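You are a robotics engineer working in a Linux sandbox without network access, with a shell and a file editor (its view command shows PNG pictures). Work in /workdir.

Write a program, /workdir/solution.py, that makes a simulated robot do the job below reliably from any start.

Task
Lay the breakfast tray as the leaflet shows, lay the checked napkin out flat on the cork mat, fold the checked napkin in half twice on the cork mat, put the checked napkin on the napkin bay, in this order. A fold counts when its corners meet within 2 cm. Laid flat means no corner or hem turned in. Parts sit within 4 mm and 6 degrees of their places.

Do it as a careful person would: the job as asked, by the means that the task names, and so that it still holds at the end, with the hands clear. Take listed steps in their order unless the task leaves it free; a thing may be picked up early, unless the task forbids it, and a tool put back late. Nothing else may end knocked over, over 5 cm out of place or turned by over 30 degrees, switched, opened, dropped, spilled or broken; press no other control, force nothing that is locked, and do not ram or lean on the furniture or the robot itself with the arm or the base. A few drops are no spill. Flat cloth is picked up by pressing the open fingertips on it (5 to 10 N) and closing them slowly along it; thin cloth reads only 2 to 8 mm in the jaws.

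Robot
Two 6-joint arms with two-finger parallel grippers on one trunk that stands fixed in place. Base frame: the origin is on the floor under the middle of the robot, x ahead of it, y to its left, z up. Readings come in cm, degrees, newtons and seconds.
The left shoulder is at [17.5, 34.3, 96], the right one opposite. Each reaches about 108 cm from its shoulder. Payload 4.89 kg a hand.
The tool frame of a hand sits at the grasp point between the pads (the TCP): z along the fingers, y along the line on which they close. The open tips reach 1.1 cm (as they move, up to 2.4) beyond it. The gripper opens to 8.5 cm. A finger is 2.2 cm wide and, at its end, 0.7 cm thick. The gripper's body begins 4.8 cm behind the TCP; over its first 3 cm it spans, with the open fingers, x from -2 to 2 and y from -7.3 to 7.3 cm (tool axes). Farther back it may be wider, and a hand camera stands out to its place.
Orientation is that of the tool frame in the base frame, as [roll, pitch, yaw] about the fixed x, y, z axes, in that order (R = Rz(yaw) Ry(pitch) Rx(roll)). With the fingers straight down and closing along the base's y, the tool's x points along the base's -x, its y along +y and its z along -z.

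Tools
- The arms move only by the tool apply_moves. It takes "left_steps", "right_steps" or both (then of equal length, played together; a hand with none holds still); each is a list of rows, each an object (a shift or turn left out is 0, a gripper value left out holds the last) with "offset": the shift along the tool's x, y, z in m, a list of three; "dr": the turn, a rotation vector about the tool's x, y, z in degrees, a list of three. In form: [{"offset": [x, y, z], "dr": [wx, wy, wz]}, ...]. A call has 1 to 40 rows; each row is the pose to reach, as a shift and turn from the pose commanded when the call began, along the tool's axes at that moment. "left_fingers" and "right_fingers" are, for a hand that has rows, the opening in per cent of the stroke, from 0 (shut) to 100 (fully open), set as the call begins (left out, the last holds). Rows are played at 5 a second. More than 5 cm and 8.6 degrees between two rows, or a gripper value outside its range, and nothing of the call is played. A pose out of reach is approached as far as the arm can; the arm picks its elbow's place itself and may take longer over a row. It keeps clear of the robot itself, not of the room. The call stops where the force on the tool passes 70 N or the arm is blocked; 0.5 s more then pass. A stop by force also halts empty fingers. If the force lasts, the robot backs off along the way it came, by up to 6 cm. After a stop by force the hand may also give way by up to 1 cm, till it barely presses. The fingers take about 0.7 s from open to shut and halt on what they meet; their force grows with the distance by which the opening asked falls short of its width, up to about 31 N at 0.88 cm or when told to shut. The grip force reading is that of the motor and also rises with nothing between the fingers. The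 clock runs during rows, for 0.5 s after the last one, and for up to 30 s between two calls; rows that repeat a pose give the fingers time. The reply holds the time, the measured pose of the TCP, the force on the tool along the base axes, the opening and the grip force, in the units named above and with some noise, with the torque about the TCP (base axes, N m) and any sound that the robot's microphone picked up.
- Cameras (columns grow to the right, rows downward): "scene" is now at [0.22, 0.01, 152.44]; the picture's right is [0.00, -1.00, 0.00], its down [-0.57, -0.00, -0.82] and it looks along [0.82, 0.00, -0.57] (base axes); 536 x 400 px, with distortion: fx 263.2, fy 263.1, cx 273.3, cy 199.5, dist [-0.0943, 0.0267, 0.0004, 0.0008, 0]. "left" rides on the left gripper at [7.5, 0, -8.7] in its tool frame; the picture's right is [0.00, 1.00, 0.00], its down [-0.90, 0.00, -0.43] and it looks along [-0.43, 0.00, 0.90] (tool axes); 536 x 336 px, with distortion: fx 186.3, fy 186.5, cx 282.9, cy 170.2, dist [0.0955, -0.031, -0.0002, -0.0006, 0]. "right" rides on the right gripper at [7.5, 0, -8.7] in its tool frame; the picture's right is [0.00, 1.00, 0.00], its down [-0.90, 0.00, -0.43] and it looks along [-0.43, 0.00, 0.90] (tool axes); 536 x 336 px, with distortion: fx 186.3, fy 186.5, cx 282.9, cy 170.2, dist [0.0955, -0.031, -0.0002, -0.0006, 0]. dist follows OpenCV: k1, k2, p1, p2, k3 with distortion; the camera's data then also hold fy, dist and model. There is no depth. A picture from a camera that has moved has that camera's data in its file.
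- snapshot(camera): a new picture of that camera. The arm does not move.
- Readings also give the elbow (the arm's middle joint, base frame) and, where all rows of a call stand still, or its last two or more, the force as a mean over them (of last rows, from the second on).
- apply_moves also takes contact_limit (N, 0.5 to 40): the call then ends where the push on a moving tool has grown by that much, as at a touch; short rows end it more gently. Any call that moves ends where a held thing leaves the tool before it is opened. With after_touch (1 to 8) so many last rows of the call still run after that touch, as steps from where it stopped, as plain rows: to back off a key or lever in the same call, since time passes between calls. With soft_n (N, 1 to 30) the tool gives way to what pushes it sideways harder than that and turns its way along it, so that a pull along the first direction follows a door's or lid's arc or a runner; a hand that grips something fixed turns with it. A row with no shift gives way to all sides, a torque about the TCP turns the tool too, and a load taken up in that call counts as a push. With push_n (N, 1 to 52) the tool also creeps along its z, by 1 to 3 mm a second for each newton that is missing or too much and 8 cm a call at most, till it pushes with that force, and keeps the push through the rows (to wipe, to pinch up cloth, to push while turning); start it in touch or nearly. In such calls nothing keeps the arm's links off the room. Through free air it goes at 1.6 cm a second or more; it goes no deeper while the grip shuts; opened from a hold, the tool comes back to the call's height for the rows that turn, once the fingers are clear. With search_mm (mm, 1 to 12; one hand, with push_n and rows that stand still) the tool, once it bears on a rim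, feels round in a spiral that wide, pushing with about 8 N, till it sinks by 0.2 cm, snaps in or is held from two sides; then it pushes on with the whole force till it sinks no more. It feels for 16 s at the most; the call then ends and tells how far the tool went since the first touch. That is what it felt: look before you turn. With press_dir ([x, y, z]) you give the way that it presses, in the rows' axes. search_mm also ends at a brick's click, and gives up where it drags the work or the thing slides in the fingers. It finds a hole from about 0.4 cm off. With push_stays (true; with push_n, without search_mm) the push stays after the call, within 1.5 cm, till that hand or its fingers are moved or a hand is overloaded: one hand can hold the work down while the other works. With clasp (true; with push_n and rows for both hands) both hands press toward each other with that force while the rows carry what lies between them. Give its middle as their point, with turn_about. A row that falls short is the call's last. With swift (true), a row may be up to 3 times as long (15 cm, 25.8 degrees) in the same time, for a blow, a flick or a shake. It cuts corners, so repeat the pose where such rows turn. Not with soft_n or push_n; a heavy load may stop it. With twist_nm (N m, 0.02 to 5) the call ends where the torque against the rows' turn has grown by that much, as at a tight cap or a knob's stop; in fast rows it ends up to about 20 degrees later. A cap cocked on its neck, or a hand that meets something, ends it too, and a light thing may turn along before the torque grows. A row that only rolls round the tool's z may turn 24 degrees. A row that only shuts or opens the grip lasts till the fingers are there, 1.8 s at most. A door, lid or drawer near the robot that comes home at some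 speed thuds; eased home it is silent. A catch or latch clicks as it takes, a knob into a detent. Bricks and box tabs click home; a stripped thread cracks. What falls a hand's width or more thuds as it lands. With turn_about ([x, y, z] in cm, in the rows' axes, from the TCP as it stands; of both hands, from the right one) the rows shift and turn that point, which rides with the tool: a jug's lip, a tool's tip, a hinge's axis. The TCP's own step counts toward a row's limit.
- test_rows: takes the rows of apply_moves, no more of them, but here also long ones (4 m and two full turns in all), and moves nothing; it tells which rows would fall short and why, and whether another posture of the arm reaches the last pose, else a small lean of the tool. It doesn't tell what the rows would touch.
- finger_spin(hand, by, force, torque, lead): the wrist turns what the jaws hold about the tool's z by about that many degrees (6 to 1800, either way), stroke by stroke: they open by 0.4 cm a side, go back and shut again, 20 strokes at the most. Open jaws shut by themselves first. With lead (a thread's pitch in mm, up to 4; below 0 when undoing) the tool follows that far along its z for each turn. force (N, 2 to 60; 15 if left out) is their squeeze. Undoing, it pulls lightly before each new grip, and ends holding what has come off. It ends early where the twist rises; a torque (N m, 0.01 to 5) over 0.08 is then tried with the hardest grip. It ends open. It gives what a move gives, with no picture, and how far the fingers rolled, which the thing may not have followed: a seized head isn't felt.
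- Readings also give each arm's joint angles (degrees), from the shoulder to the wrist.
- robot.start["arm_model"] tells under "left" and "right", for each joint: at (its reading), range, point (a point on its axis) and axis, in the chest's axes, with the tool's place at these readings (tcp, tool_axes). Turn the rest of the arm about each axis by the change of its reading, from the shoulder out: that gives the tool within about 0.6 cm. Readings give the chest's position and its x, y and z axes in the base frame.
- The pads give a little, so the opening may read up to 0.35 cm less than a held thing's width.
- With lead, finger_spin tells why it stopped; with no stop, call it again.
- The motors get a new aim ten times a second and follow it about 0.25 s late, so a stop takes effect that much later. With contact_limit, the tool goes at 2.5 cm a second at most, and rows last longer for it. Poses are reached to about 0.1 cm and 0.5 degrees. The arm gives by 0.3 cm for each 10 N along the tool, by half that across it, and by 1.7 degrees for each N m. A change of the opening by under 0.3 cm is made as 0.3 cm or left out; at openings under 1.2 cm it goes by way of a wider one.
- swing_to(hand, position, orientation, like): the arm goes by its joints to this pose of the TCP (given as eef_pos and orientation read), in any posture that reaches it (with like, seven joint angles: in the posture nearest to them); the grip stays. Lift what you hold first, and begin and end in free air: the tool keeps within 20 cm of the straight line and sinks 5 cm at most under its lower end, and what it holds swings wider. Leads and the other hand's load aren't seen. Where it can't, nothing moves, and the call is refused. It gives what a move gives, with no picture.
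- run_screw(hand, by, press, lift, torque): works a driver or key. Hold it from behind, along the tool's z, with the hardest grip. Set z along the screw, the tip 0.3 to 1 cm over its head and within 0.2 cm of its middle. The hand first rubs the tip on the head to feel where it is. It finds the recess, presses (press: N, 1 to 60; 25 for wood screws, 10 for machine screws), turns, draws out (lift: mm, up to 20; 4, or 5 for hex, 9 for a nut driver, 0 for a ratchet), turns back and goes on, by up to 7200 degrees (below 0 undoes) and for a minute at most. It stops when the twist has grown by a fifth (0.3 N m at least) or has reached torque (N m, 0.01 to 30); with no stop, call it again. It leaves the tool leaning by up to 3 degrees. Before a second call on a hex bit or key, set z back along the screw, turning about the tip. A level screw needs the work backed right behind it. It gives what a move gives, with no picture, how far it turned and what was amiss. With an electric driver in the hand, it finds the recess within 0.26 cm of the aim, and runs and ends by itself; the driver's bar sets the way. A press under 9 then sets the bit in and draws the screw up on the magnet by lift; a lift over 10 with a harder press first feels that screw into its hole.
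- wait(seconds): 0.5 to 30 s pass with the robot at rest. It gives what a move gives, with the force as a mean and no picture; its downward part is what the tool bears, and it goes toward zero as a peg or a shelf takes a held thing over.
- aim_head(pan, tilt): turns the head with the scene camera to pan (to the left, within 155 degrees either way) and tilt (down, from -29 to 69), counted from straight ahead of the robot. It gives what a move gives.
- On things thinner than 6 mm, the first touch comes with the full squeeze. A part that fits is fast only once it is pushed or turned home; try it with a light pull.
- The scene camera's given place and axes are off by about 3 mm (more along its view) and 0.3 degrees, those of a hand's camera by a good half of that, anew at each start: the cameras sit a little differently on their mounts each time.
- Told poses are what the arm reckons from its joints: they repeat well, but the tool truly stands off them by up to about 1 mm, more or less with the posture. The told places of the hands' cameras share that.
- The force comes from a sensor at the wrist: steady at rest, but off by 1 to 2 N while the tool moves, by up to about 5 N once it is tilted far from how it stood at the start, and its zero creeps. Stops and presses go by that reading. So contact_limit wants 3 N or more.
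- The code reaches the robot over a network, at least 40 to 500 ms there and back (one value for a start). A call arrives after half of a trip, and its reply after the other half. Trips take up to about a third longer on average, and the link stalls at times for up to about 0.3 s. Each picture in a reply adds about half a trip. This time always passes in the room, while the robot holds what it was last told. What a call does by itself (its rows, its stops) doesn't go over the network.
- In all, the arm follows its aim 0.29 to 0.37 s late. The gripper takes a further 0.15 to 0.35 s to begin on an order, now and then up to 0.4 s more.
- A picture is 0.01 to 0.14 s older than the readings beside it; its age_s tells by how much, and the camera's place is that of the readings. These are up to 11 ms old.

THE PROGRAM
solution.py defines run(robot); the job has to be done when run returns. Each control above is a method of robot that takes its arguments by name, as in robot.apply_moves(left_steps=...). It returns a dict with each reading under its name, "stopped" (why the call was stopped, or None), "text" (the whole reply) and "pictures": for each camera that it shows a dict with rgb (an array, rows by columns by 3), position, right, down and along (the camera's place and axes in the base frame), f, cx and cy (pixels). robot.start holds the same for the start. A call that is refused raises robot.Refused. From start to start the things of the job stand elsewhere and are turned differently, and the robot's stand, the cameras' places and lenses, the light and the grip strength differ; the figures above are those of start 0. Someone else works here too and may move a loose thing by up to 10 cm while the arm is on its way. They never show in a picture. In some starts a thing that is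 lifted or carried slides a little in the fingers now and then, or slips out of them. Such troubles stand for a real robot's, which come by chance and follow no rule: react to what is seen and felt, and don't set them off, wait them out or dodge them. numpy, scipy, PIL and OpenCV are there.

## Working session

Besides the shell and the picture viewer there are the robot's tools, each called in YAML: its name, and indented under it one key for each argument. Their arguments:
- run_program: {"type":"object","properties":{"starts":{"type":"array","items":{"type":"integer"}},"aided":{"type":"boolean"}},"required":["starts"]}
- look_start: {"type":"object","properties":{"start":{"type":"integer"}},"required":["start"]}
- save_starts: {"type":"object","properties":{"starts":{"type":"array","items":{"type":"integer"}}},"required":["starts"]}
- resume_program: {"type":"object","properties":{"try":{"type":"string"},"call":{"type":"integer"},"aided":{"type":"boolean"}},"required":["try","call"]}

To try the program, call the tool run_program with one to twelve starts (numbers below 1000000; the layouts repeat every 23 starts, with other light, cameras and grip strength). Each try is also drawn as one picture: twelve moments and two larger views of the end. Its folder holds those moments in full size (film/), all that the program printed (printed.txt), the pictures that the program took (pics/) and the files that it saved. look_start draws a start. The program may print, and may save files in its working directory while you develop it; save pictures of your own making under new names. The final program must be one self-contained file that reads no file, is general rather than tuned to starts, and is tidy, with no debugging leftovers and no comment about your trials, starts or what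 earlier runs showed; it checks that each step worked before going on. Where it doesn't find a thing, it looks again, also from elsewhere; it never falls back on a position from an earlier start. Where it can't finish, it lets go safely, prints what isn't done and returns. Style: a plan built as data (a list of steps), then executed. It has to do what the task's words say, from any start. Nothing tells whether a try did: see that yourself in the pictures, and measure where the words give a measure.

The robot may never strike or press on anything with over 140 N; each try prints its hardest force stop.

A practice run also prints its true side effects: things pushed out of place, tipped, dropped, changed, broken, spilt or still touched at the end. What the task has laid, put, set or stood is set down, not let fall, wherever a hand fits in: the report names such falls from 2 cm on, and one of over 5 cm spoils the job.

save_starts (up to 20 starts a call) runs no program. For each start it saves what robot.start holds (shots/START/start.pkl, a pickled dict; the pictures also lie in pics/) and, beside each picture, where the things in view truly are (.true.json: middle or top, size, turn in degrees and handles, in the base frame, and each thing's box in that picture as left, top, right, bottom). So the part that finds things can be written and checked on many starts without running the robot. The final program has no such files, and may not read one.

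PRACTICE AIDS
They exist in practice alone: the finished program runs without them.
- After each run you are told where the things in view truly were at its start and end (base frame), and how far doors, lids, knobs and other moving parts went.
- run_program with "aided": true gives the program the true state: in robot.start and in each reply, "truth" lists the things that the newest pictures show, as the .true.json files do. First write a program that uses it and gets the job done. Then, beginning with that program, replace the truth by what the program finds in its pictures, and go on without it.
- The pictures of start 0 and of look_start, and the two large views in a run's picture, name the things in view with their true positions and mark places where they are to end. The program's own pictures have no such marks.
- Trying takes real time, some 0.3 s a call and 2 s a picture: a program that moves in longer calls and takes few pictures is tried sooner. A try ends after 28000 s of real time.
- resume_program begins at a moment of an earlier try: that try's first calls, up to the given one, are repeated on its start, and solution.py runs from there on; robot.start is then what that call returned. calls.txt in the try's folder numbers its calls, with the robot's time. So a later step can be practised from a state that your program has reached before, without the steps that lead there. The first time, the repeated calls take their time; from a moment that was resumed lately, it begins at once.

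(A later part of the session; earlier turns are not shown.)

```bash
cd /workdir/dev; cat base.py vis.py
```

```text
from dataclasses import dataclass
from functools import cached_property

import numpy as np
import cv2
from scipy import ndimage, optimize
from scipy.spatial.transform import Rotation as Rot

# Lengths are in cm, angles in degrees, places in the base frame.
HANDS = ("left", "right")
SIDE = {"left": 1.0, "right": -1.0}
UP = np.array([0.0, 0.0, 1.0])
ARM_BASE, ARM_OFFSET, WRIST_LINK, HAND_LINK, ARM_REACH = np.array([6.0, 42.0, 96.0]), 13.4, 10.0, 24.2, 80.3
STROKE, CAMERA = 8.5, np.array([7.5, 0.0, -8.7])
FINGERS_DOWN = np.diag([-1.0, 1.0, -1.0])


class Trouble(Exception):
    """A step did not work."""


# ---------------------------------------------------------------- geometry

def unit(deg):
    return np.stack([np.cos(np.radians(deg)), np.sin(np.radians(deg))], -1)


def heading(v):
    return float(np.degrees(np.arctan2(v[1], v[0])))


def wrap(angle, about=0.0, period=360.0):
    return (angle - about + period / 2) % period - period / 2 + about


def length(v):
    return np.linalg.norm(v, axis=-1)


def ramp(v, lo, hi):
    return np.clip((v - lo) / (hi - lo), 0, 1)


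def circle(radius, z=0.0, count=48):
    return np.c_[radius * unit(np.arange(count) * 360 / count), np.full(count, z)]


def grid(half, step):
    """Level offsets that fill a rectangle."""
    x, y = (np.arange(-h, h + 1e-6, step) for h in np.broadcast_to(half, 2))
    return np.stack(np.meshgrid(x, y, [0.0], indexing="ij"), -1)[:, :, 0]


def pose(place, yaw=0.0, lean=(0.0, 0.0)):
    """A pose is [x, y, z, yaw, lean x, lean y]: fingers down, turned by yaw, then tipped toward lean."""
    return np.r_[place, yaw, lean].astype(float)


def axes(q):
    return (Rot.from_rotvec([q[5], -q[4], 0], degrees=True) * Rot.from_euler("z", q[3], degrees=True)).as_matrix() @ FINGERS_DOWN


def moved(q, by):
    return q + np.r_[by, np.zeros(6 - len(by))]


def radial(hand, p):
    """Heading from an arm's base to a point."""
    return heading([p[0] - ARM_BASE[0], p[1] - SIDE[hand] * ARM_BASE[1]])


def reaches(hand, q, limit=ARM_REACH):
    z = axes(q)[:, 2]
    wrist = q[:3] - HAND_LINK * z - ARM_BASE * [1, SIDE[hand], 1]
    pan = heading(wrist) + SIDE[hand] * np.degrees(np.arcsin(min(1.0, ARM_OFFSET / length(wrist[:2]))))
    across = np.r_[unit(pan + 90), 0]
    link = np.cross(z, across)
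    wrist = wrist - WRIST_LINK * link / length(link)
    return length(wrist - across * (wrist @ across)) < limit and abs(q[3] - pan) < 165


def leaning(hand, place, yaw, level_tips=False, most=70):
    """The most upright pose that the arm reaches there, or None; level_tips keeps both tips at one height."""
    way = radial(hand, place)
    if level_tips:
        way = wrap(yaw, way, 180)
    poses = (pose(place, yaw, tilt * unit(way)) for tilt in np.arange(0, most + 1, 2.0))
    return next((q for q in poses if reaches(hand, q)), None)


def tip_reach(gap):
    """How far the fingertips stand out beyond the TCP."""
    return 2.4 - 1.3 * (gap / STROKE) ** 2.5


def hand_points(q, gap):
    """Points on the faces of the fingers, the gripper's body and its camera that can meet something below."""
    g, tip = gap / 2, tip_reach(gap)
    finger = [(1.1, g, tip), (1.1, g + 0.8, tip), (1.1, g + 1.4, tip - 1.8), (1.3, g + 1.7, tip - 3.2),
              (1.9, g + 2.8, tip - 4.2), (2.0, 4.8 + 0.6 * g, -4.8), (3.6, 2.0, -5.2)]
    points = [(sx * x, sy * y, z) for x, y, z in finger for sx in (-1, 0, 1) for sy in (-1, 1)]
    points += [(x, y, z) for x, z in ((5.5, -7.3), (8.0, -7.3), (10.0, -8.5), (10.0, -12.0)) for y in (-2.6, 0, 2.6)]
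    return q[:3] + np.array(points) @ axes(q).T


def clearance(points, things):
    """The least distance from the points to upright cylinders, each given as (foot, radius, height)."""
    return min([np.maximum(length(points[:, :2] - foot[:2]) - radius, points[:, 2] - foot[2] - height).min()
                for foot, radius, height in things], default=np.inf)


# ---------------------------------------------------------------- cameras

class Picture:
    def __init__(self, data, hands=()):
        self.rgb = np.ascontiguousarray(data["rgb"], np.uint8)
        self.pos = np.array(data["position"], float)
        u, _, vt = np.linalg.svd(np.array([data["right"], data["down"], data["along"]], float))
        self.R = u @ vt
        self.K = np.array([[data["f"], 0, data["cx"]], [0, data.get("fy", data["f"]), data["cy"]], [0, 0, 1.0]])
        self.dist = np.array(data.get("dist", np.zeros(5)), float)
        self.free = np.zeros(self.rgb.shape[:2], np.uint8)
        self.free[2:-2, 2:-2] = 1
        for q, gap in hands:
            self.blank_hand(q[:3], axes(q), gap)

    def project(self, points):
        c = (np.asarray(points, float) - self.pos) @ self.R.T
        x, y = (c[..., k] / np.maximum(c[..., 2], 1e-3) for k in (0, 1))
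        r2 = x * x + y * y
        k1, k2, p1, p2, k3 = self.dist
        gain = 1 + r2 * (k1 + r2 * (k2 + r2 * k3))
        u = x * gain + 2 * p1 * x * y + p2 * (r2 + 2 * x * x)
        v = y * gain + p1 * (r2 + 2 * y * y) + 2 * p2 * x * y
        pixels = np.stack([u * self.K[0, 0] + self.K[0, 2], v * self.K[1, 1] + self.K[1, 2]], -1)
        pixels[r2 > 3.0] = -1e3
        return pixels

    def sample(self, layer, pixels, nearest=False):
        """A layer's values at pixels of any shape; 0 outside the picture."""
        flat = pixels.reshape(-1, 2).astype(np.float32)
        flat = np.pad(flat, ((0, -len(flat) % 1000), (0, 0))).reshape(-1, 1000, 2)
        values = cv2.remap(layer, flat, None, cv2.INTER_NEAREST if nearest else cv2.INTER_LINEAR)
        return values.reshape(-1, *layer.shape[2:])[:pixels[..., 0].size].reshape(*pixels.shape[:-1], *layer.shape[2:])

    def shows(self, pixels):
        return self.sample(self.free, pixels, True) > 0

    @cached_property
    def log(self):
        return cv2.GaussianBlur(np.log(self.rgb.astype(np.float32) + 8), (0, 0), 0.6)

    @cached_property
    def tint(self):
        """Redness, yellowness and brightness, each counted from those of the green table top."""
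        tint = np.dstack([self.log[..., 0] - self.log[..., 1], self.log[..., 1] - self.log[..., 2], self.log.mean(-1)])
        table = (tint[..., 0] < -0.03) & (tint[..., 1] > 0.06) & (tint[..., 2] > 3.9) & (self.free > 0)
        return tint - (np.median(tint[table], 0) if table.sum() > 300 else np.float32([-0.15, 0.22, 4.7]))

    def blank_hand(self, p, r, gap):
        """Marks the pixels that a gripper covers."""
        def block(*levels):
            return np.array([[s * x, y, z] for x, y0, y1, z in levels for s in (-1, 1) for y in (y0, y1)])
        g, tip = gap / 2, tip_reach(gap) + 0.2
        finger = [block((1.3, g - 0.2, g + 1.0, tip), (1.4, g - 0.2, g + 2.0, tip - 4.0)),
                  block((2.1, g + 0.2, g + 3.2, tip - 3.6), (2.1, 0.6, 5.0 + 0.6 * g, -6.5), (2.1, 0.6, 5.5, -9.0))]
        blocks = finger + [f * [1, -1, 1] for f in finger] + [block((3.6, -4.5, 4.5, -5.2), (4.0, -4.5, 4.5, -9.0))]
        if length(self.pos - p - r @ CAMERA) > 1.5:
            blocks.append(block((7.5, -5, 5, -7.0), (7.5, -5, 5, -30.0)) + [2.5, 0, 0])
        mix = np.linspace(0, 1, 7)[:, None, None, None]
        for b in blocks:
            pixels = self.project(p + (b[:, None] * mix + b[None] * (1 - mix)).reshape(-1, 3) @ r.T)
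            pixels = pixels[pixels[:, 0] > -999]
            if len(pixels) > 2:
                cv2.fillConvexPoly(self.free, cv2.convexHull(pixels.astype(np.int32)), 0)


# ---------------------------------------------------------------- motion

class Body:
    """The robot, moved by poses in the base frame."""

    def __init__(self, robot):
        self.robot, self.last = robot, dict(robot.start)
        self.yaw = {hand: 0.0 for hand in HANDS}
        self.mount_error = {hand: np.zeros(6) for hand in HANDS}

    def call(self, control, **args):
        try:
            self.last.update(getattr(self.robot, control)(**args))
        except self.robot.Refused as refusal:
            raise Trouble(f"{control} was refused: {refusal}") from None

    def at(self, hand):
        r = Rot.from_euler("xyz", self.last[hand + "_orientation"], degrees=True).as_matrix()
        lean = np.degrees(np.arccos(np.clip(-r[2, 2], -1, 1))) * unit(heading(r[:, 2]))
        turn = axes(pose(np.zeros(3), 0, lean)).T @ r
        self.yaw[hand] = wrap(-heading(turn[:, 0]), self.yaw[hand])
        return pose(self.last[hand + "_eef_pos"], self.yaw[hand], lean)

    def gap(self, hand):
        return self.last[hand + "_finger_gap"]

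    def force(self, hand):
        return np.array(self.last[hand + "_ft_force"], float)

    def snap(self, camera):
        self.call("snapshot", camera=camera)
        pic = Picture(self.last["pictures"][camera], [(self.at(h), self.gap(h)) for h in HANDS])
        if camera in HANDS:
            shift, turn = self.mount_error[camera].reshape(2, 3) @ axes(self.at(camera)).T
            pic.pos, pic.R = pic.pos + shift, Rot.from_rotvec(turn).apply(pic.R)
        return pic

    def play(self, rows, gaps=None, **options):
        """Plays up to 40 poses for each hand in rows."""
        for hand, poses in rows.items():
            q0 = self.at(hand)
            r0 = axes(q0)
            options[hand + "_steps"] = [
                {"offset": (r0.T @ (q[:3] - q0[:3]) / 100).tolist(),
                 "dr": Rot.from_matrix(r0.T @ axes(q)).as_rotvec(degrees=True).tolist()} for q in poses]
            if gaps and hand in gaps:
                options[hand + "_fingers"] = float(np.clip(100 * gaps[hand] / STROKE, 0, 100))
            self.yaw[hand] = (q0[3] + poses[-1][3]) / 2
        self.call("apply_moves", **options)
        return self.last["stopped"]

    def go(self, ways, gaps=None, step=4.5, rest=0, **options):
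        """Moves hands together through their lists of poses; returns why the move was stopped, or None."""
        ways = {h: np.atleast_2d(w) for h, w in ways.items()}
        rows = {h: [self.at(h)] for h in ways}
        for leg in range(max(len(w) for w in ways.values())):
            ends = {h: (rows[h][-1], w[min(leg, len(w) - 1)]) for h, w in ways.items()}
            n = int(np.ceil(max(max(length(b[:3] - a[:3]) / step, length(b[3:] - a[3:]) / 7.5, 1e-3)
                                for a, b in ends.values())))
            for h, (a, b) in ends.items():
                rows[h] += [a + (b - a) * k / n for k in range(1, n + 1)]
        rows = {h: r[1:] + r[-1:] * rest for h, r in rows.items()}
        for first in range(0, len(next(iter(rows.values()))), 38):
            part = {h: r[first:first + 38] for h, r in rows.items()}
            if self.play(part, gaps if first == 0 else None, **options):
                return self.last["stopped"]
            if "push_n" not in options and any(length(self.at(h)[:3] - r[-1][:3]) > 0.9 for h, r in part.items()):
                return "the arm fell short"
        return None

    def move(self, ways, gaps=None, **options):
        """Like go, for moves that nothing should stop."""
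        stop = self.go(ways, gaps, **options)
        if stop:
            raise Trouble(stop)

    def stay(self, hands, gap=None, rows=2, **options):
        gaps = None if gap is None else {h: gap for h in hands}
        return self.play({h: [self.at(h)] * rows for h in hands}, gaps, **options)

    def raise_to(self, hands, z):
        low = {h: moved(self.at(h), (z - self.at(h)[2]) * UP) for h in hands if self.at(h)[2] < z - 0.5}
        return self.go({h: within_reach(h, q) for h, q in low.items()}) if low else None


def within_reach(hand, q):
    """The pose, leaned further if the arm needs that."""
    way = unit(radial(hand, q))
    for extra in np.arange(0, 60, 2.0):
        if reaches(hand, q + np.r_[0, 0, 0, 0, extra * way]):
            return q + np.r_[0, 0, 0, 0, extra * way]
    raise Trouble(f"the {hand} arm does not reach {q[:3].round()}")


def view_pose(hand, target, distance, yaw=None, least=-10):
    """A pose from which the hand's camera sees the target clear of the fingers, from as steeply as it can."""
    yaw = 0.7 * radial(hand, target) if yaw is None else yaw
    for tilt in np.arange(least, 50, 2.0):
        q = pose(target, yaw, tilt * unit(yaw))
        q[:3] -= distance * axes(pose(target, yaw, (tilt + 9.5) * unit(yaw)))[:, 2] + axes(q) @ CAMERA
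        if reaches(hand, q):
            break
    return q


# ---------------------------------------------------------------- seeing the napkin

TABLE_Z, MAT_HALF, NAPKIN, CHECK = 74.0, 21.5, 31.2, 1.95


class TopView:
    """A picture redrawn as a map of a level plane: rows along x, columns along y."""

    def __init__(self, pic, centre, half, z=TABLE_Z, res=0.1):
        self.pic, self.res, self.origin = pic, res, np.asarray(centre, float)[:2] - half
        steps = np.arange(0, 2 * half, res)
        self.xy = self.origin + np.stack(np.meshgrid(steps, steps, indexing="ij"), -1)
        px = pic.project(np.dstack([self.xy, np.full(self.xy.shape[:2], z)])).astype(np.float32)
        self.rgb = cv2.remap(pic.rgb, px[..., 0], px[..., 1], cv2.INTER_LINEAR)
        self.seen = cv2.remap(pic.free, px[..., 0], px[..., 1], cv2.INTER_NEAREST) > 0
        log = np.log(cv2.GaussianBlur(self.rgb.astype(np.float32), (0, 0), 0.1 / res) + 5)
        self.red, self.yellow, self.light = log[..., 0] - log[..., 1], log[..., 1] - log[..., 2], log.mean(-1)

    def at(self, layer, xy):
        ij = (np.asarray(xy) - self.origin) / self.res
        return ndimage.map_coordinates(layer, [ij[..., 0], ij[..., 1]], order=1, mode="nearest", output=float)

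    def square(self, centre, half):
        return (np.abs(self.xy - np.asarray(centre)[:2]) < half).all(-1)

    def outline(self, mask):
        found = cv2.findContours(mask.astype(np.uint8), cv2.RETR_EXTERNAL, cv2.CHAIN_APPROX_NONE)[0]
        return self.origin + max(found, key=cv2.contourArea)[:, 0, ::-1] * self.res


class Corner:
    def __init__(self, tip, edges, kind, score, clean):
        self.tip, self.edges, self.kind, self.score, self.clean = tip, edges, kind, score, clean
        inward = (edges / np.linalg.norm(edges, axis=1, keepdims=True)).sum(0)
        self.inward = inward / np.linalg.norm(inward)


class ClothView(TopView):
    """The napkin on the cork mat: its outline, its checks and its free corners."""

    def __init__(self, pic, mat, centre=None, half=30.0, res=0.1):
        super().__init__(pic, mat if centre is None else centre, half, res=res)
        on_mat = self.square(mat, MAT_HALF - 0.5)
        self.cloth = np.zeros_like(on_mat)
        self.area = 0.0
        whole = TopView(pic, mat, MAT_HALF - 0.5, res=0.2)
        if whole.seen.sum() < 200:
            return
        cork = whole.seen & (whole.yellow > np.percentile(whole.yellow[whole.seen], 94) - 0.17)
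        self.red -= np.median(whole.red[cork])
        self.yellow -= np.median(whole.yellow[cork])
        self.light -= np.median(whole.light[cork])
        self.cover = np.where(on_mat, ramp(self.yellow, -0.08, -0.26),
                              ramp(self.yellow, -0.22, -0.31) * ramp(self.red, -0.42, -0.33))
        self.cover = np.maximum(self.cover, ramp(self.red, 0.25, 0.4) * (self.yellow < -0.05)) * self.seen
        solid = ndimage.binary_opening(self.cover > 0.5, iterations=int(round(0.2 / res)))
        labels, n = ndimage.label(solid)
        reds = ndimage.sum((self.red > 0.35) & self.square(mat, MAT_HALF + 1), labels, np.arange(1, n + 1)) * res ** 2
        if n and reds.max() > 1.0:
            near = ndimage.binary_dilation(labels == 1 + np.argmax(reds), iterations=int(round(0.3 / res)))
            self.cloth = ndimage.binary_fill_holes(near & (self.cover > 0.5))
            self.area = self.cloth.sum() * res ** 2
            self.middle = self.xy[self.cloth].mean(0)
        inside = np.where(ndimage.binary_erosion(self.cloth), 1.0, self.cover * ndimage.binary_dilation(self.cloth))
        white, red = ramp(self.red, -0.07, -0.19), ramp(self.red, 0.15, 0.35)
        self.tones = [white * inside, (1 - white - red) * inside, red * inside]
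        self.bare = np.where(self.seen, 1 - inside, 0.4)

    def wave(self, headings, about=None, within=None):
        """The stripes that run across each heading: their strength and their phase at the point about."""
        use = self.cloth & self.seen
        if within:
            use &= length(self.xy - about) < within
        skip = max(1, int(0.3 / self.res))
        use, xy, red = (a[::skip, ::skip] for a in (use, self.xy, self.red))
        if use.sum() < 20:
            return np.zeros(np.shape(headings), complex)
        along = (xy[use] - (self.middle if about is None else about)) @ unit(headings).T
        return (red[use] - red[use].mean()) @ np.exp(-1j * np.pi * along / CHECK) / use.sum()

    def sharpest(self, way, about, within):
        """The heading near way across which the stripes run."""
        ways = way + np.arange(-5, 5.01, 0.25)
        return ways[np.argmax(abs(self.wave(ways, about, within)))]

    def grain(self, about=None, within=None):
        """The heading of the checks' lines that is nearest to straight ahead."""
        best = 0.0
        for steps in (np.arange(-45, 45, 1.5), np.arange(-1.5, 1.5, 0.1)):
            strength = sum(abs(self.wave(best + steps + k, about, within)) for k in (0, 90))
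            best += steps[np.argmax(strength)]
        return best

    def on_line(self, point, way, within=5.0):
        """The point, shifted along the heading way onto the nearest line between two rows of checks."""
        phase = np.degrees(np.angle(self.wave(np.array(way), point, within)))
        return point - wrap(phase + 90, 0, 180) / 180 * CHECK * unit(way)

    def peaks(self, span=1.5, widest=128.0):
        """Sharp points of the outline, each with the headings of its two sides."""
        if not self.area:
            return []
        line = ndimage.gaussian_filter1d(self.outline(self.cloth), 0.1 / self.res, axis=0, mode="wrap")
        k = int(span / self.res / 1.15)
        back, ahead = np.roll(line, k, 0) - line, np.roll(line, -k, 0) - line
        cos = (back * ahead).sum(1) / (np.linalg.norm(back, axis=1) * np.linalg.norm(ahead, axis=1) + 1e-9)
        cos[self.at(self.cloth.astype(float), line + (back + ahead) / 3) < 0.5] = -1
        best = (cos == ndimage.maximum_filter1d(cos, k + 1, mode="wrap")) & (cos > np.cos(np.radians(widest)))
        return [(line[i], heading(back[i]), heading(ahead[i])) for i in np.flatnonzero(best)]

    def corners(self):
        """Fits the pattern of a corner (two by two checks with bare ground around) to every peak."""
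        ticks = (np.arange(2)[:, None] + [0.15, 0.5, 0.85]).ravel()
        inner = np.stack(np.meshgrid(ticks, ticks), -1).reshape(-1, 2)
        rim = np.array([[s, t] for s in np.r_[-0.2, ticks] for t in (-0.14, -0.35)])
        outer = np.vstack([rim, rim[:, ::-1]])
        w_in, w_out = np.exp(-0.45 * inner.sum(1)), np.exp(-0.7 * outer.max(1))
        odd = inner.astype(int)
        patterns = [(odd[:, 0] ^ i) + (odd[:, 1] ^ j) for i in (0, 1) for j in (0, 1)]

        def rate(q):
            edges = CHECK * q[:, 4:6, None] * unit(q[:, 2:4])
            at_in, at_out = (q[:, None, :2] + pts @ edges for pts in (inner, outer))
            tones = np.stack([self.at(t, at_in) for t in self.tones])
            match = np.stack([tones[p, :, np.arange(len(p))].T @ w_in for p in patterns]) / w_in.sum()
            bare = self.at(self.bare, at_out) @ w_out / w_out.sum()
            skew = np.abs(np.cos(np.radians(q[:, 2] - q[:, 3])))
            strain = ((q[:, 4:6] - 1) ** 2).sum(1) + 0.6 * skew ** 2
            return match.max(0) * bare - 0.45 * strain, match.argmax(0), bare, edges

        rng = np.random.default_rng(0)
        found = []
        for tip, one, two in self.peaks():
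            q = np.r_[tip, one, two, 1, 1]
            for spread in (1, 1, 0.7, 0.5, 0.3, 0.2):
                tries = np.vstack([q, q + rng.normal(size=(90, 6)) * spread * [0.12, 0.12, 6, 6, 0.08, 0.08]])
                score, kind, bare, edges = rate(tries)
                i = np.argmax(score)
                q = tries[i]
            found.append(Corner(q[:2], edges[i], (0, 1, 1, 2)[kind[i]], score[i], bare[i]))
        found.sort(key=lambda c: -c.score)
        return [c for i, c in enumerate(found) if all(np.linalg.norm(c.tip - d.tip) > 1.5 for d in found[:i])]

    def quad(self):
        """The outline as four straight hems."""
        line = self.outline(self.cloth)
        normals = unit(self.grain() + np.array([0, 90, 180, 270]))
        slopes = np.arange(-0.1, 0.101, 0.01)
        hems, dents = [], []
        for k in range(4):
            out, run = (line - self.middle) @ normals[k], (line - self.middle) @ normals[(k + 1) % 4]
            side = (out > 0.5 * out.max()) & (run > run.min() + 3.5) & (run < run.max() - 3.5)
            level = out[side] - slopes[:, None] * run[side]
            offsets = np.percentile(level, [50, 70, 85], axis=1)
            miss = level - offsets[..., None]
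            cost = (np.minimum(np.abs(miss), 0.5) + np.maximum(miss - 0.5, 0)).mean(-1) + 0.3 * np.abs(slopes)
            i, j = np.unravel_index(np.argmin(cost), cost.shape)
            hems.append(np.r_[normals[k] - slopes[j] * normals[(k + 1) % 4], offsets[i, j]])
            dents.append(-np.percentile(miss[i, j], 3))
        pairs = [np.array([hems[k], hems[(k + 1) % 4]]) for k in range(4)]
        return Quad(self.middle + [np.linalg.solve(p[:, :2], p[:, 2]) for p in pairs], line, max(dents))

    def flaws(self, tip, inward):
        """Where the cloth stays short of its hems near a corner: (depth, place on the hem, way inward), the tip first."""
        line = self.outline(self.cloth)
        about = tip + 8 * inward
        ways = [self.sharpest(heading(inward) + turn, about, 8) for turn in (-45, 45)]
        hems, flaws = [], []
        for way, across in (ways, ways[::-1]):
            depth, run = (line - tip) @ unit(way), (line - tip) @ unit(across)
            side = (depth < 4) & (run > 3.5) & (run < 13) & (self.at(ndimage.minimum_filter(self.seen, 7), line) > 0.5)
            if side.sum() < 30:
                return None
            spot = tip + 7 * unit(across) + (np.percentile(depth[side], 15) + CHECK - 0.3) * unit(way)
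            edge = self.on_line(spot, way, 5) - CHECK * unit(way)
            hems.append(edge @ unit(way))
            dents = (line[side] - edge) @ unit(way)
            flaws.append((dents.max(), line[side][np.argmax(dents)] - dents.max() * unit(way), unit(way)))
        tip = np.linalg.solve(unit(np.array(ways)), hems)
        return [(((line - tip) @ inward).min(), tip, inward)] + flaws


class Quad:
    """Where the hems meet (far left, near left, near right, far right), and how far the cloth stays short of that."""

    def __init__(self, tips, outline, dent):
        self.tips, self.dent, self.middle = tips, dent, tips.mean(0)
        self.sides = length(tips - np.roll(tips, 1, 0))
        runs = [np.roll(tips, k, 0) - tips for k in (1, -1)]
        inward = sum(r / length(r)[:, None] for r in runs)
        self.inward = inward / length(inward)[:, None]
        self.short = np.array([((outline - t) @ i).min() for t, i in zip(tips, self.inward)])
```

```bash
cd /workdir/dev; cat cloth.py fold.py table.py
```

```text
# ---------------------------------------------------------------- laying the napkin out

PINCH_GAP, PINCH_INSET, PINCH_PUSH = 3.4, 1.3, 7.0
TIP_FLAW, HEM_FLAW = 1.15, 0.8


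def other(hand):
    return HANDS[1 - HANDS.index(hand)]


def together(steps):
    """Turns a list of {hand: pose} into {hand: list of poses}."""
    return {hand: [step[hand] for step in steps] for hand in steps[0]}


def tips_at(q, spot, height=0.0):
    """The pose, moved so that the lowest edge of the shut fingertips is that high over cloth at a spot."""
    r = axes(q)
    edge = -np.clip(5.3 * r[2, 0], -1.1, 1.1) * r[:, 0]
    return np.r_[np.r_[spot, TABLE_Z + 0.25 + height] - tip_reach(0) * r[:, 2] - edge, q[3:]]


class ClothWork:
    """What all the work with the napkin shares."""

    def __init__(self, body, table):
        self.body, self.table = body, table

    def on_mat(self, dx, dy, height):
        return np.r_[self.table.mat + [dx, dy], TABLE_Z + height]

    def parked(self, hand):
        return pose(self.on_mat(-27, 36 * SIDE[hand], 24))

    def alone(self, hand, q, gap):
        """Brings one hand to a pose over the mat, the other one out of its way."""
        body, idle = self.body, other(hand)
        body.raise_to(HANDS, TABLE_Z + 11)
        if length(body.at(idle)[:2] - q[:2]) < 24:
            body.move({idle: self.parked(idle)})
        body.move({hand: q, idle: self.parked(idle)}, {hand: gap}, rest=1)

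    def look(self, hand, target, distance, yaw=None):
        self.alone(hand, view_pose(hand, np.r_[target, TABLE_Z], distance, yaw), STROKE)
        return ClothView(self.body.snap(hand), self.table.mat)

    def survey(self):
        for hand, shift in (("right", [-7, -1]), ("left", [-2, 6]), ("right", [-14, -8])):
            view = self.look(hand, self.table.mat + shift, 43, 0)
            rep(f"survey {view.area:.0f}", [])
            if view.area > 40:
                return view
        raise Trouble("the napkin is not to be seen on the mat")

    def tips(self, hand):
        q = self.body.at(hand)
        return q[:2] - tips_at(q, np.zeros(2))[:2]

    def holds(self, hand):
        return 0.04 < self.body.gap(hand) < 1.6

    def pinch(self, poses, gap=PINCH_GAP, slack=0.0):
        """Presses the open fingertips on the cloth and shuts them; two hands first slide together by slack each."""
        body = self.body
        low = (0.2 - tip_reach(0) + tip_reach(gap)) * UP
        body.move({h: [moved(q, 3.5 * UP), moved(q, low)] for h, q in poses.items()}, {h: gap for h in poses}, step=3, rest=1)
        body.stay(poses, rows=4, push_n=PINCH_PUSH)
        if slack:
            body.go({h: moved(body.at(h), slack * unit(heading(poses[other(h)] - poses[h]))) for h in poses}, step=0.5, push_n=PINCH_PUSH)
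        rep("pushed", list(poses))
        body.stay(poses, 0, rows=5, push_n=PINCH_PUSH)
        body.go({h: moved(body.at(h), 1.5 * UP) for h in poses}, {h: 0 for h in poses})
        rep("pinched", list(poses))
        if not all(self.holds(h) for h in poses):
            raise Trouble("the fingers did not catch the cloth")

    def let_go(self, hands, gap=3.0):
        """Opens the fingers and draws them back along their own length."""
        body = self.body
        body.stay(hands, gap, rows=4)
        body.go({h: within_reach(h, moved(body.at(h), -7 * axes(body.at(h))[:, 2])) for h in hands}, step=1.8)
        rep("let go", list(hands))


class Spreading(ClothWork):
    def reaching(self, hand, spot, height, yaw):
        q = leaning(hand, np.r_[spot, TABLE_Z + height + 2.7], yaw, level_tips=height < 5)
        return tips_at(within_reach(hand, pose(np.r_[spot, TABLE_Z + height + 2.7], yaw)) if q is None else q, spot, height)

    def corner_grip(self, hand, tip, inward, partner=None):
        """The pose that pinches a corner along its diagonal and keeps the hem to a partner untwisted, or None."""
        yaw, slack = wrap(heading(inward) + 90, radial(hand, tip), 180), 90
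        if partner is not None:
            yaw, slack = wrap(wrap(yaw, heading(partner - tip), 180), radial(hand, tip)), 40
        options = []
        for turn in range(-slack, slack + 1, 10):
            q = leaning(hand, np.r_[tip, TABLE_Z + 8], yaw + turn, level_tips=True, most=34)
            if q is not None and self.table.room(q := tips_at(q, tip + PINCH_INSET * inward), PINCH_GAP) > 0.8:
                options.append((abs(turn) + 1.5 * length(q[4:]), q))
        return min(options, key=lambda o: o[0])[1] if options else None

    def take(self, grips):
        """Looks at the corners from close by and pinches them; grips maps a hand to its (corner, pose)."""
        body, poses = self.body, {}
        hover = {h: within_reach(h, moved(q, 7 * UP)) for h, (_, q) in grips.items()}
        if len(grips) == 1:
            self.alone(*next(iter(hover.items())), STROKE)
        else:
            body.move({"right": within_reach("right", moved(hover["right"], [0, -4, 6]))})
            body.move(hover, {h: STROKE for h in HANDS}, rest=1)
        for h, (corner, q) in grips.items():
            view = ClothView(body.snap(h), self.table.mat, corner.tip, 12.0, 0.07)
            if not view.area or length(view.outline(view.cloth) - corner.tip).min() > 1.5:
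                raise Trouble("the napkin is no longer where it was seen")
            near = [c for c in view.corners() if length(c.tip - corner.tip) < 2.0 and c.score > 0.6]
            log("aim", h, corner.tip, corner.score, [(c.tip.round(2).tolist(), round(c.score, 2)) for c in near])
            corner = near[0] if near else corner
            poses[h] = tips_at(q, corner.tip + PINCH_INSET * corner.inward)
        self.pinch(poses, slack=1.5 * (len(poses) - 1))

    def lay_down(self):
        """Both hands hang the napkin out at the table's edge and draw it over that edge onto the mat."""
        body, mat = self.body, self.table.mat
        ends, yaws = {h: self.tips(h) for h in HANDS}, {h: body.at(h)[3] for h in HANDS}
        middle, span = (ends["left"] + ends["right"]) / 2, ends["left"] - ends["right"]

        def pair(centre, height, width, share=1.0):
            across = unit(heading(span) + share * (90 - heading(span)))
            return {h: self.reaching(h, centre + SIDE[h] * width / 2 * across, height,
                                     yaws[h] + share * (-50 * SIDE[h] - yaws[h])) for h in HANDS}

        front, width = mat + [-29, -2], min(length(span), NAPKIN - 4) - 1
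        body.move(together([pair(middle, 12, width, 0)] + [
            pair(middle + s * (front - middle), 12 + 20 * min(1, 1.5 * s), width, s) for s in (0.33, 0.67, 1.0)]))
        body.go(pair(front, 32, 40), contact_limit=3.0, step=1.0)
        rep("taut")
        if not all(self.holds(h) for h in HANDS):
            raise Trouble("the napkin slipped out of the fingers")
        width = length(self.tips("left") - self.tips("right")) - 0.8
        far = mat + [NAPKIN / 2 - 5.3, min(-2, 11.5 - width / 2)]
        body.move(together([pair(front, 32, width), pair(front, 20, width), pair(front + [14, 0], 12, width),
                            pair(far - [6, 0], 3, width), pair(far, 0.5, width)]), step=3.5, rest=1)
        rep(f"laid {width:.1f}")
        self.let_go(HANDS)

    def draw_out(self, hand):
        """One hand hangs the napkin at the table's edge and draws it across the mat."""
        body = self.body
        way = [(-14, 4, 30), (-29, 15, 32), (-29, 15, 21), (-14, 3, 14), (10, -15, 5)]
        if self.tips(hand)[0] < self.table.mat[0] - 21:
            way[0] = (-24, 10, 30)
        body.move({hand: within_reach(hand, moved(body.at(hand), 12 * UP))})
        body.move({hand: [leaning(hand, self.on_mat(*p), 45) for p in way]}, step=4)
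        rep("drawn out", [hand])

    def take_one(self, corners):
        for corner in corners:
            q = self.corner_grip("right", corner.tip, corner.inward)
            if q is not None:
                return self.take({"right": (corner, q)})
        raise Trouble("no corner of the napkin is within reach")

    def open_heap(self, view):
        """Draws the napkin out by a corner, then lays it down by that corner and by its widest point."""
        body = self.body
        self.take_one(self.look("right", view.middle, 25).corners())
        for again in (True, True, False):
            self.draw_out("right")
            held = self.tips("right")
            body.move({"left": view_pose("left", self.on_mat(-10, 2, 0), 33)}, {"left": STROKE}, rest=1)
            view = ClothView(body.snap("left"), self.table.mat)
            if not view.area or not self.holds("right"):
                raise Trouble("the napkin slipped out of the fingers")
            line = view.outline(view.cloth)
            reach = length(line - held)
            log("drawn", view.area, reach.max(), [("WPR"[c.kind], c.tip.round(1).tolist(), round(c.score, 2), round(length(c.tip - held))) for c in view.corners()[:4]])
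            if reach.max() > 35 or not again:
                break
            body.move({"right": self.reaching("right", held, 0.8, 45)})
            self.let_go(["right"])
            self.take_one([c for c in view.corners() if length(c.tip - held) > reach.max() - 4])
        along = (view.middle - held) / length(view.middle - held)
        aside = (line - held) @ [along[1], -along[0]] - 10 * ((reach < min(26, reach.max() - 6)) | (line[:, 0] < self.table.mat[0] - 20))
        tip = line[np.argmax(aside)]
        inward = unit(heading(view.xy[view.cloth & (length(view.xy - tip) < 4)].mean(0) - tip))
        q = self.corner_grip("left", tip, inward)
        log("shoulder", tip, inward)
        if q is None:
            raise Trouble("the left hand does not reach the napkin")
        body.move({"left": within_reach("left", moved(q, 8 * UP))})
        self.pinch({"left": q})
        self.lay_down()

    def hem_grips(self, left, right):
        grips = {"left": (left, self.corner_grip("left", left.tip, left.inward, right.tip)),
                 "right": (right, self.corner_grip("right", right.tip, right.inward, left.tip))}
        return grips if all(q is not None for _, q in grips.values()) else None

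    def free_hem(self, view):
        """Grips at the two ends of a whole hem that lies open, or None."""
        corners, options = [c for c in view.corners() if c.score > 0.62], []
        for a in corners:
            for b in corners:
                hem = a.tip - b.tip
                askew = max(min(abs(wrap(heading(e) - heading(hem), 0, 180)) for e in c.edges) for c in (a, b))
                if a.score + b.score > 1.55 and NAPKIN - 3 < length(hem) < NAPKIN + 1.5 and askew < 15 and hem[1] > 0.4 * NAPKIN:
                    options.append((a.score + b.score + 0.2 * ((a.kind + b.kind) % 2), self.hem_grips(a, b)))
        return max((o for o in options if o[1]), key=lambda o: o[0], default=(0, None))[1]

    def comb(self, depth, place, inward):
        """Strokes outward just over the cloth with the shut fingertips, which turns a flap back."""
        stroke = [(2 * depth + 2.2, 7), (2 * depth + 2.2, 0.1), (0.3, 0.1), (0.3, 5)]
        options = []
        for hand in HANDS:
            for turn in (0, 90, 180, 270):
                way, yaw = heading(inward) + turn, wrap(heading(inward) + 90, radial(hand, place), 180)
                for tilt in range(0, 46, 3):
                    poses = [tips_at(pose(np.zeros(3), yaw, tilt * unit(way)), place + s * inward, z) for s, z in stroke]
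                    if all(reaches(hand, q) for q in poses):
                        if min(self.table.room(q) for q in poses) > 1.2:
                            options.append((tilt + 0.1 * length(self.body.at(hand)[:2] - place), hand, poses))
                        break
        if not options:
            raise Trouble("no hand reaches a turned corner of the napkin")
        _, hand, poses = min(options, key=lambda o: o[0])
        self.alone(hand, within_reach(hand, moved(poses[0], 3 * UP)), 0)
        self.body.move({hand: [poses[0], moved(poses[1], 1.5 * UP)]}, step=3)
        self.body.move({hand: poses[1:3]}, step=0.7, rest=1)
        rep(f"combed {depth:.1f}", [hand])
        self.body.move({hand: poses[3]})

    def smooth(self, quad):
        """Looks at each corner from close by and turns back what is turned in; tells whether all is flat."""
        for k, hand in ((0, "left"), (1, "left"), (3, "right"), (2, "right")):
            tip, inward = quad.tips[k], quad.inward[k]
            for combed in range(4):
                yaw = wrap(heading(inward) + 90, radial(hand, tip), 180)
                self.alone(hand, view_pose(hand, np.r_[tip + 2 * inward, TABLE_Z], 24, yaw), STROKE)
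                view = ClothView(self.body.snap(hand), self.table.mat, tip + 5 * inward, 14.0, 0.08)
                flaws = view.flaws(tip, inward) if view.area > 60 else None
                rep(f"corner {k} {flaws and [round(float(f[0]), 2) for f in flaws]} {flaws and flaws[0][1].round(1)}", [])
                if flaws is None:
                    return False
                excess = [flaw[0] - most for flaw, most in zip(flaws, (TIP_FLAW, HEM_FLAW, HEM_FLAW))]
                if max(excess) < 0:
                    break
                if combed == 3:
                    return False
                self.comb(*flaws[np.argmax(excess)])
        return True

    def set_free(self):
        """After a mishap: brings what the hands still hold down on the mat, and lets go."""
        body = self.body
        busy = [h for h in HANDS if self.holds(h)]
        if len(busy) == 1 and body.at(busy[0])[2] > TABLE_Z + 7:
            hand, idle = busy[0], other(busy[0])
            body.move({idle: self.parked(idle)}, {idle: STROKE})
            spot = self.table.mat + [4, -4 * SIDE[hand]]
            body.move({hand: [self.reaching(hand, p, z, radial(hand, spot)) for p, z in ((spot - [20, 0], 22), (spot, 1))]})
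        elif len(busy) == 2 and body.at("left")[2] > TABLE_Z + 7:
            shift = self.table.mat - (self.tips("left") + self.tips("right")) / 2
            body.move({h: self.reaching(h, self.tips(h) + shift, 1.5, body.at(h)[3]) for h in HANDS})
        self.let_go(HANDS)

    def spread(self):
        by_hem = False
        for _ in range(5):
            view = self.survey()
            quad = view.quad() if view.area > 0.87 * NAPKIN ** 2 else None
            if quad:
                log("quad", quad.tips, quad.sides, quad.short, quad.dent)
            try:
                if quad and quad.sides.min() > NAPKIN - 1.6 and np.abs(quad.tips - self.table.mat).max() < MAT_HALF and self.smooth(quad):
                    return
                grips = None
                if quad:
                    view = self.survey()
                    quad = view.quad()
                    grips = self.hem_grips(*(Corner(quad.tips[k] + quad.short[k] * quad.inward[k], quad.inward[[k, k]], 0, 0, 0) for k in (1, 2)))
                elif not by_hem:
                    grips = self.free_hem(view)
                by_hem = False
                if grips:
                    self.take(grips)
                    self.lay_down()
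                    by_hem = True
                else:
                    self.open_heap(view)
            except Trouble as trouble:
                log("TROUBLE", str(trouble))
                self.set_free()
        raise Trouble("the napkin does not come to lie flat")


# ---------------------------------------------------------------- folding the napkin

RIDGE_HALF, STACK_GAP = 13.3, 7.8


class Folding(ClothWork):
    def holding(self, hand, spot, height, yaw, lean=(0.0, 0.0)):
        """Fingertips over a spot, leaned along their own width as far as the arm needs."""
        way = unit(wrap(yaw, radial(hand, spot), 180))
        for extra in range(0, 36, 2):
            q = tips_at(pose(np.zeros(3), yaw, np.add(lean, extra * way)), spot, height)
            if reaches(hand, q, ARM_REACH - 0.8):
                return q
        raise Trouble(f"the {hand} arm does not reach the napkin")

    def fold_once(self):
        body, mat = self.body, self.table.mat
        view = self.survey()
        way = view.grain()
        middle = view.on_line(view.on_line(view.middle, way, 12), way + 90, 12)

        def pair(centre, height, way=0.0, tilt=0.0):
            return {h: tips_at(pose(np.zeros(3), way - 90 * SIDE[h], tilt * unit(way)), centre + SIDE[h] * RIDGE_HALF * unit(way + 90), height) for h in HANDS}

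        body.move(pair(middle, 12, way), {h: STROKE for h in HANDS})
        body.move(pair(middle, 6, way), rest=1)
        poses = pair(middle, 0, way)
        for h, q in poses.items():
            spot = ClothView(body.snap(h), mat, q[:2], 12, 0.07).on_line(q[:2], way, 4)
            log("line", q[:2], spot)
            q[:2] = spot
        self.pinch(poses)
        end = mat + [-18, 0]
        body.move(together([pair(middle, 3, way), pair(middle, 10, way), pair(end + [19, 0], 16)]), step=3, rest=2)
        rep("hung")
        body.move(together([pair(end + [s, 0], z, 0, tilt) for s, z, tilt in
                            [(18, 13.5, 0), (14, 9.5, 10), (9, 4.5, 25), (5, 2, 35), (0, 1.0, 35)]]), step=2, rest=1)
        rep("laid")
        self.let_go(HANDS, 1.8)

    def fold_again(self, two):
        body, mat = self.body, self.table.mat
        view = self.survey()
        quad, way = view.quad(), view.grain()
        log("strip", quad.tips, quad.sides, quad.short)
        middle = view.on_line(quad.middle, way + 90, 12)

        def hands(c, z, tilt=0.0, way=way):
            side = -tilt * unit(way + 90)
            if not two:
                return {"left": self.holding("left", c, z, way, side)}
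            return {"left": self.holding("left", c + 5.8 * unit(way), z, way - 180, side),
                    "right": tips_at(pose(np.zeros(3), way, 26 * unit(way) + 0.85 * side), c - 6.6 * unit(way), z - 0.5 * (z > 0))}

        if two:
            body.move({"right": moved(hands(middle, 14)["right"], [-6, -22, 0])})
            body.move({"left": hands(middle, 11)["left"]}, {"left": STROKE})
            body.move(hands(middle, 7), {h: STROKE for h in HANDS}, rest=1)
        else:
            self.alone("left", hands(middle, 9)["left"], STROKE)
        spot = ClothView(body.snap("left"), mat, middle, 12, 0.07).on_line(middle, way + 90, 6)
        log("line", middle, spot)
        self.pinch(hands(spot, 0), STACK_GAP)
        end = np.array([middle[0], mat[1] + 16])
        body.move(together([hands(middle, 3), hands(middle, 9, 4), hands(end - [0, 18], 14.5, 10)]), step=3, rest=2)
        shots("hung", ["left"])
        body.move(together([hands(end - [0, s], z, tilt) for s, z, tilt in
                            [(17, 12, 10), (14, 8.5, 14), (9, 4, 25), (5, 2, 35), (0, 1.2, 35)]]), step=2, rest=1)
        shots("laid", ["left"])
        self.let_go(HANDS if two else ["left"], 1.8)
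        if two:
            body.move({"right": moved(body.at("right"), [-5, -25, 6])})
            body.move({"left": within_reach("left", pose(self.on_mat(-14, 18, 14), -60))})

    def to_bay(self, across):
        body, mat = self.body, self.table.mat
        view = self.look("left", mat + [-10, 9], 27, 0)
        quad, way = view.quad(), view.grain()
        rep(f"square {view.area:.0f}", [])
        log("square", quad.tips, quad.sides, quad.short)
        crease = quad.tips[:2].mean(0)
        spot = crease - 1.6 * unit(way + 90)
        goal = self.table.tray + BAY + [0, (crease - quad.middle) @ unit(way + 90) - 0.6]

        def hand(c, z, tilt=0.0, way=0.0):
            return self.holding("left", c, z, way + (0 if across else -90), -tilt * unit(way + 90))

        body.move({"left": hand(spot, 8, 0, way)})
        self.pinch({"left": hand(spot, 0, 0, way)}, 4.2)
        shots("taken", ["left"])
        rim = np.array([goal[0], self.table.tray[1] - TRAY_SIZE[1] / 2])
        body.move({"left": [hand(spot + [0, 1], 3, 5, way), hand(rim - [0, 2], 5, 20)]}, step=1.5, rest=1)
        shots("at rim", ["left"])
        body.move({"left": [hand(rim + [0, 5], 4.5, 25), hand(goal - [0, 4], 2.4, 25), hand(goal, 1.7, 25)]}, step=1.5, rest=1)
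        shots("in bay", ["left"])
        self.let_go(["left"], 2.0)
        view = self.look("left", self.table.tray + BAY, 24, 0)
        rep("end", [])


class Table:
    """What is known of the table: where the tray, its wells, the mat and the parts are."""

    def __init__(self):
        self.tray = self.mat = None
        self.wells, self.feet = {}, {}

    def things(self, but=()):
        return [(foot, part.radius, part.height) for part, foot in self.feet.items() if part not in but]

    def room(self, q, gap=0.0):
        """How far a hand stays from the breakfast tray and the crockery, and its body from the table."""
        points = hand_points(q, gap)
        beside = (np.abs(points[:, :2] - self.tray) - np.array(TRAY_SIZE) / 2).max(1)
        body = points[length(points - q[:3]) > 5]
        return min(np.maximum(beside, points[:, 2] - TRAY_RIM).min(), body[:, 2].min() - TABLE_Z, clearance(points, self.things()))
```

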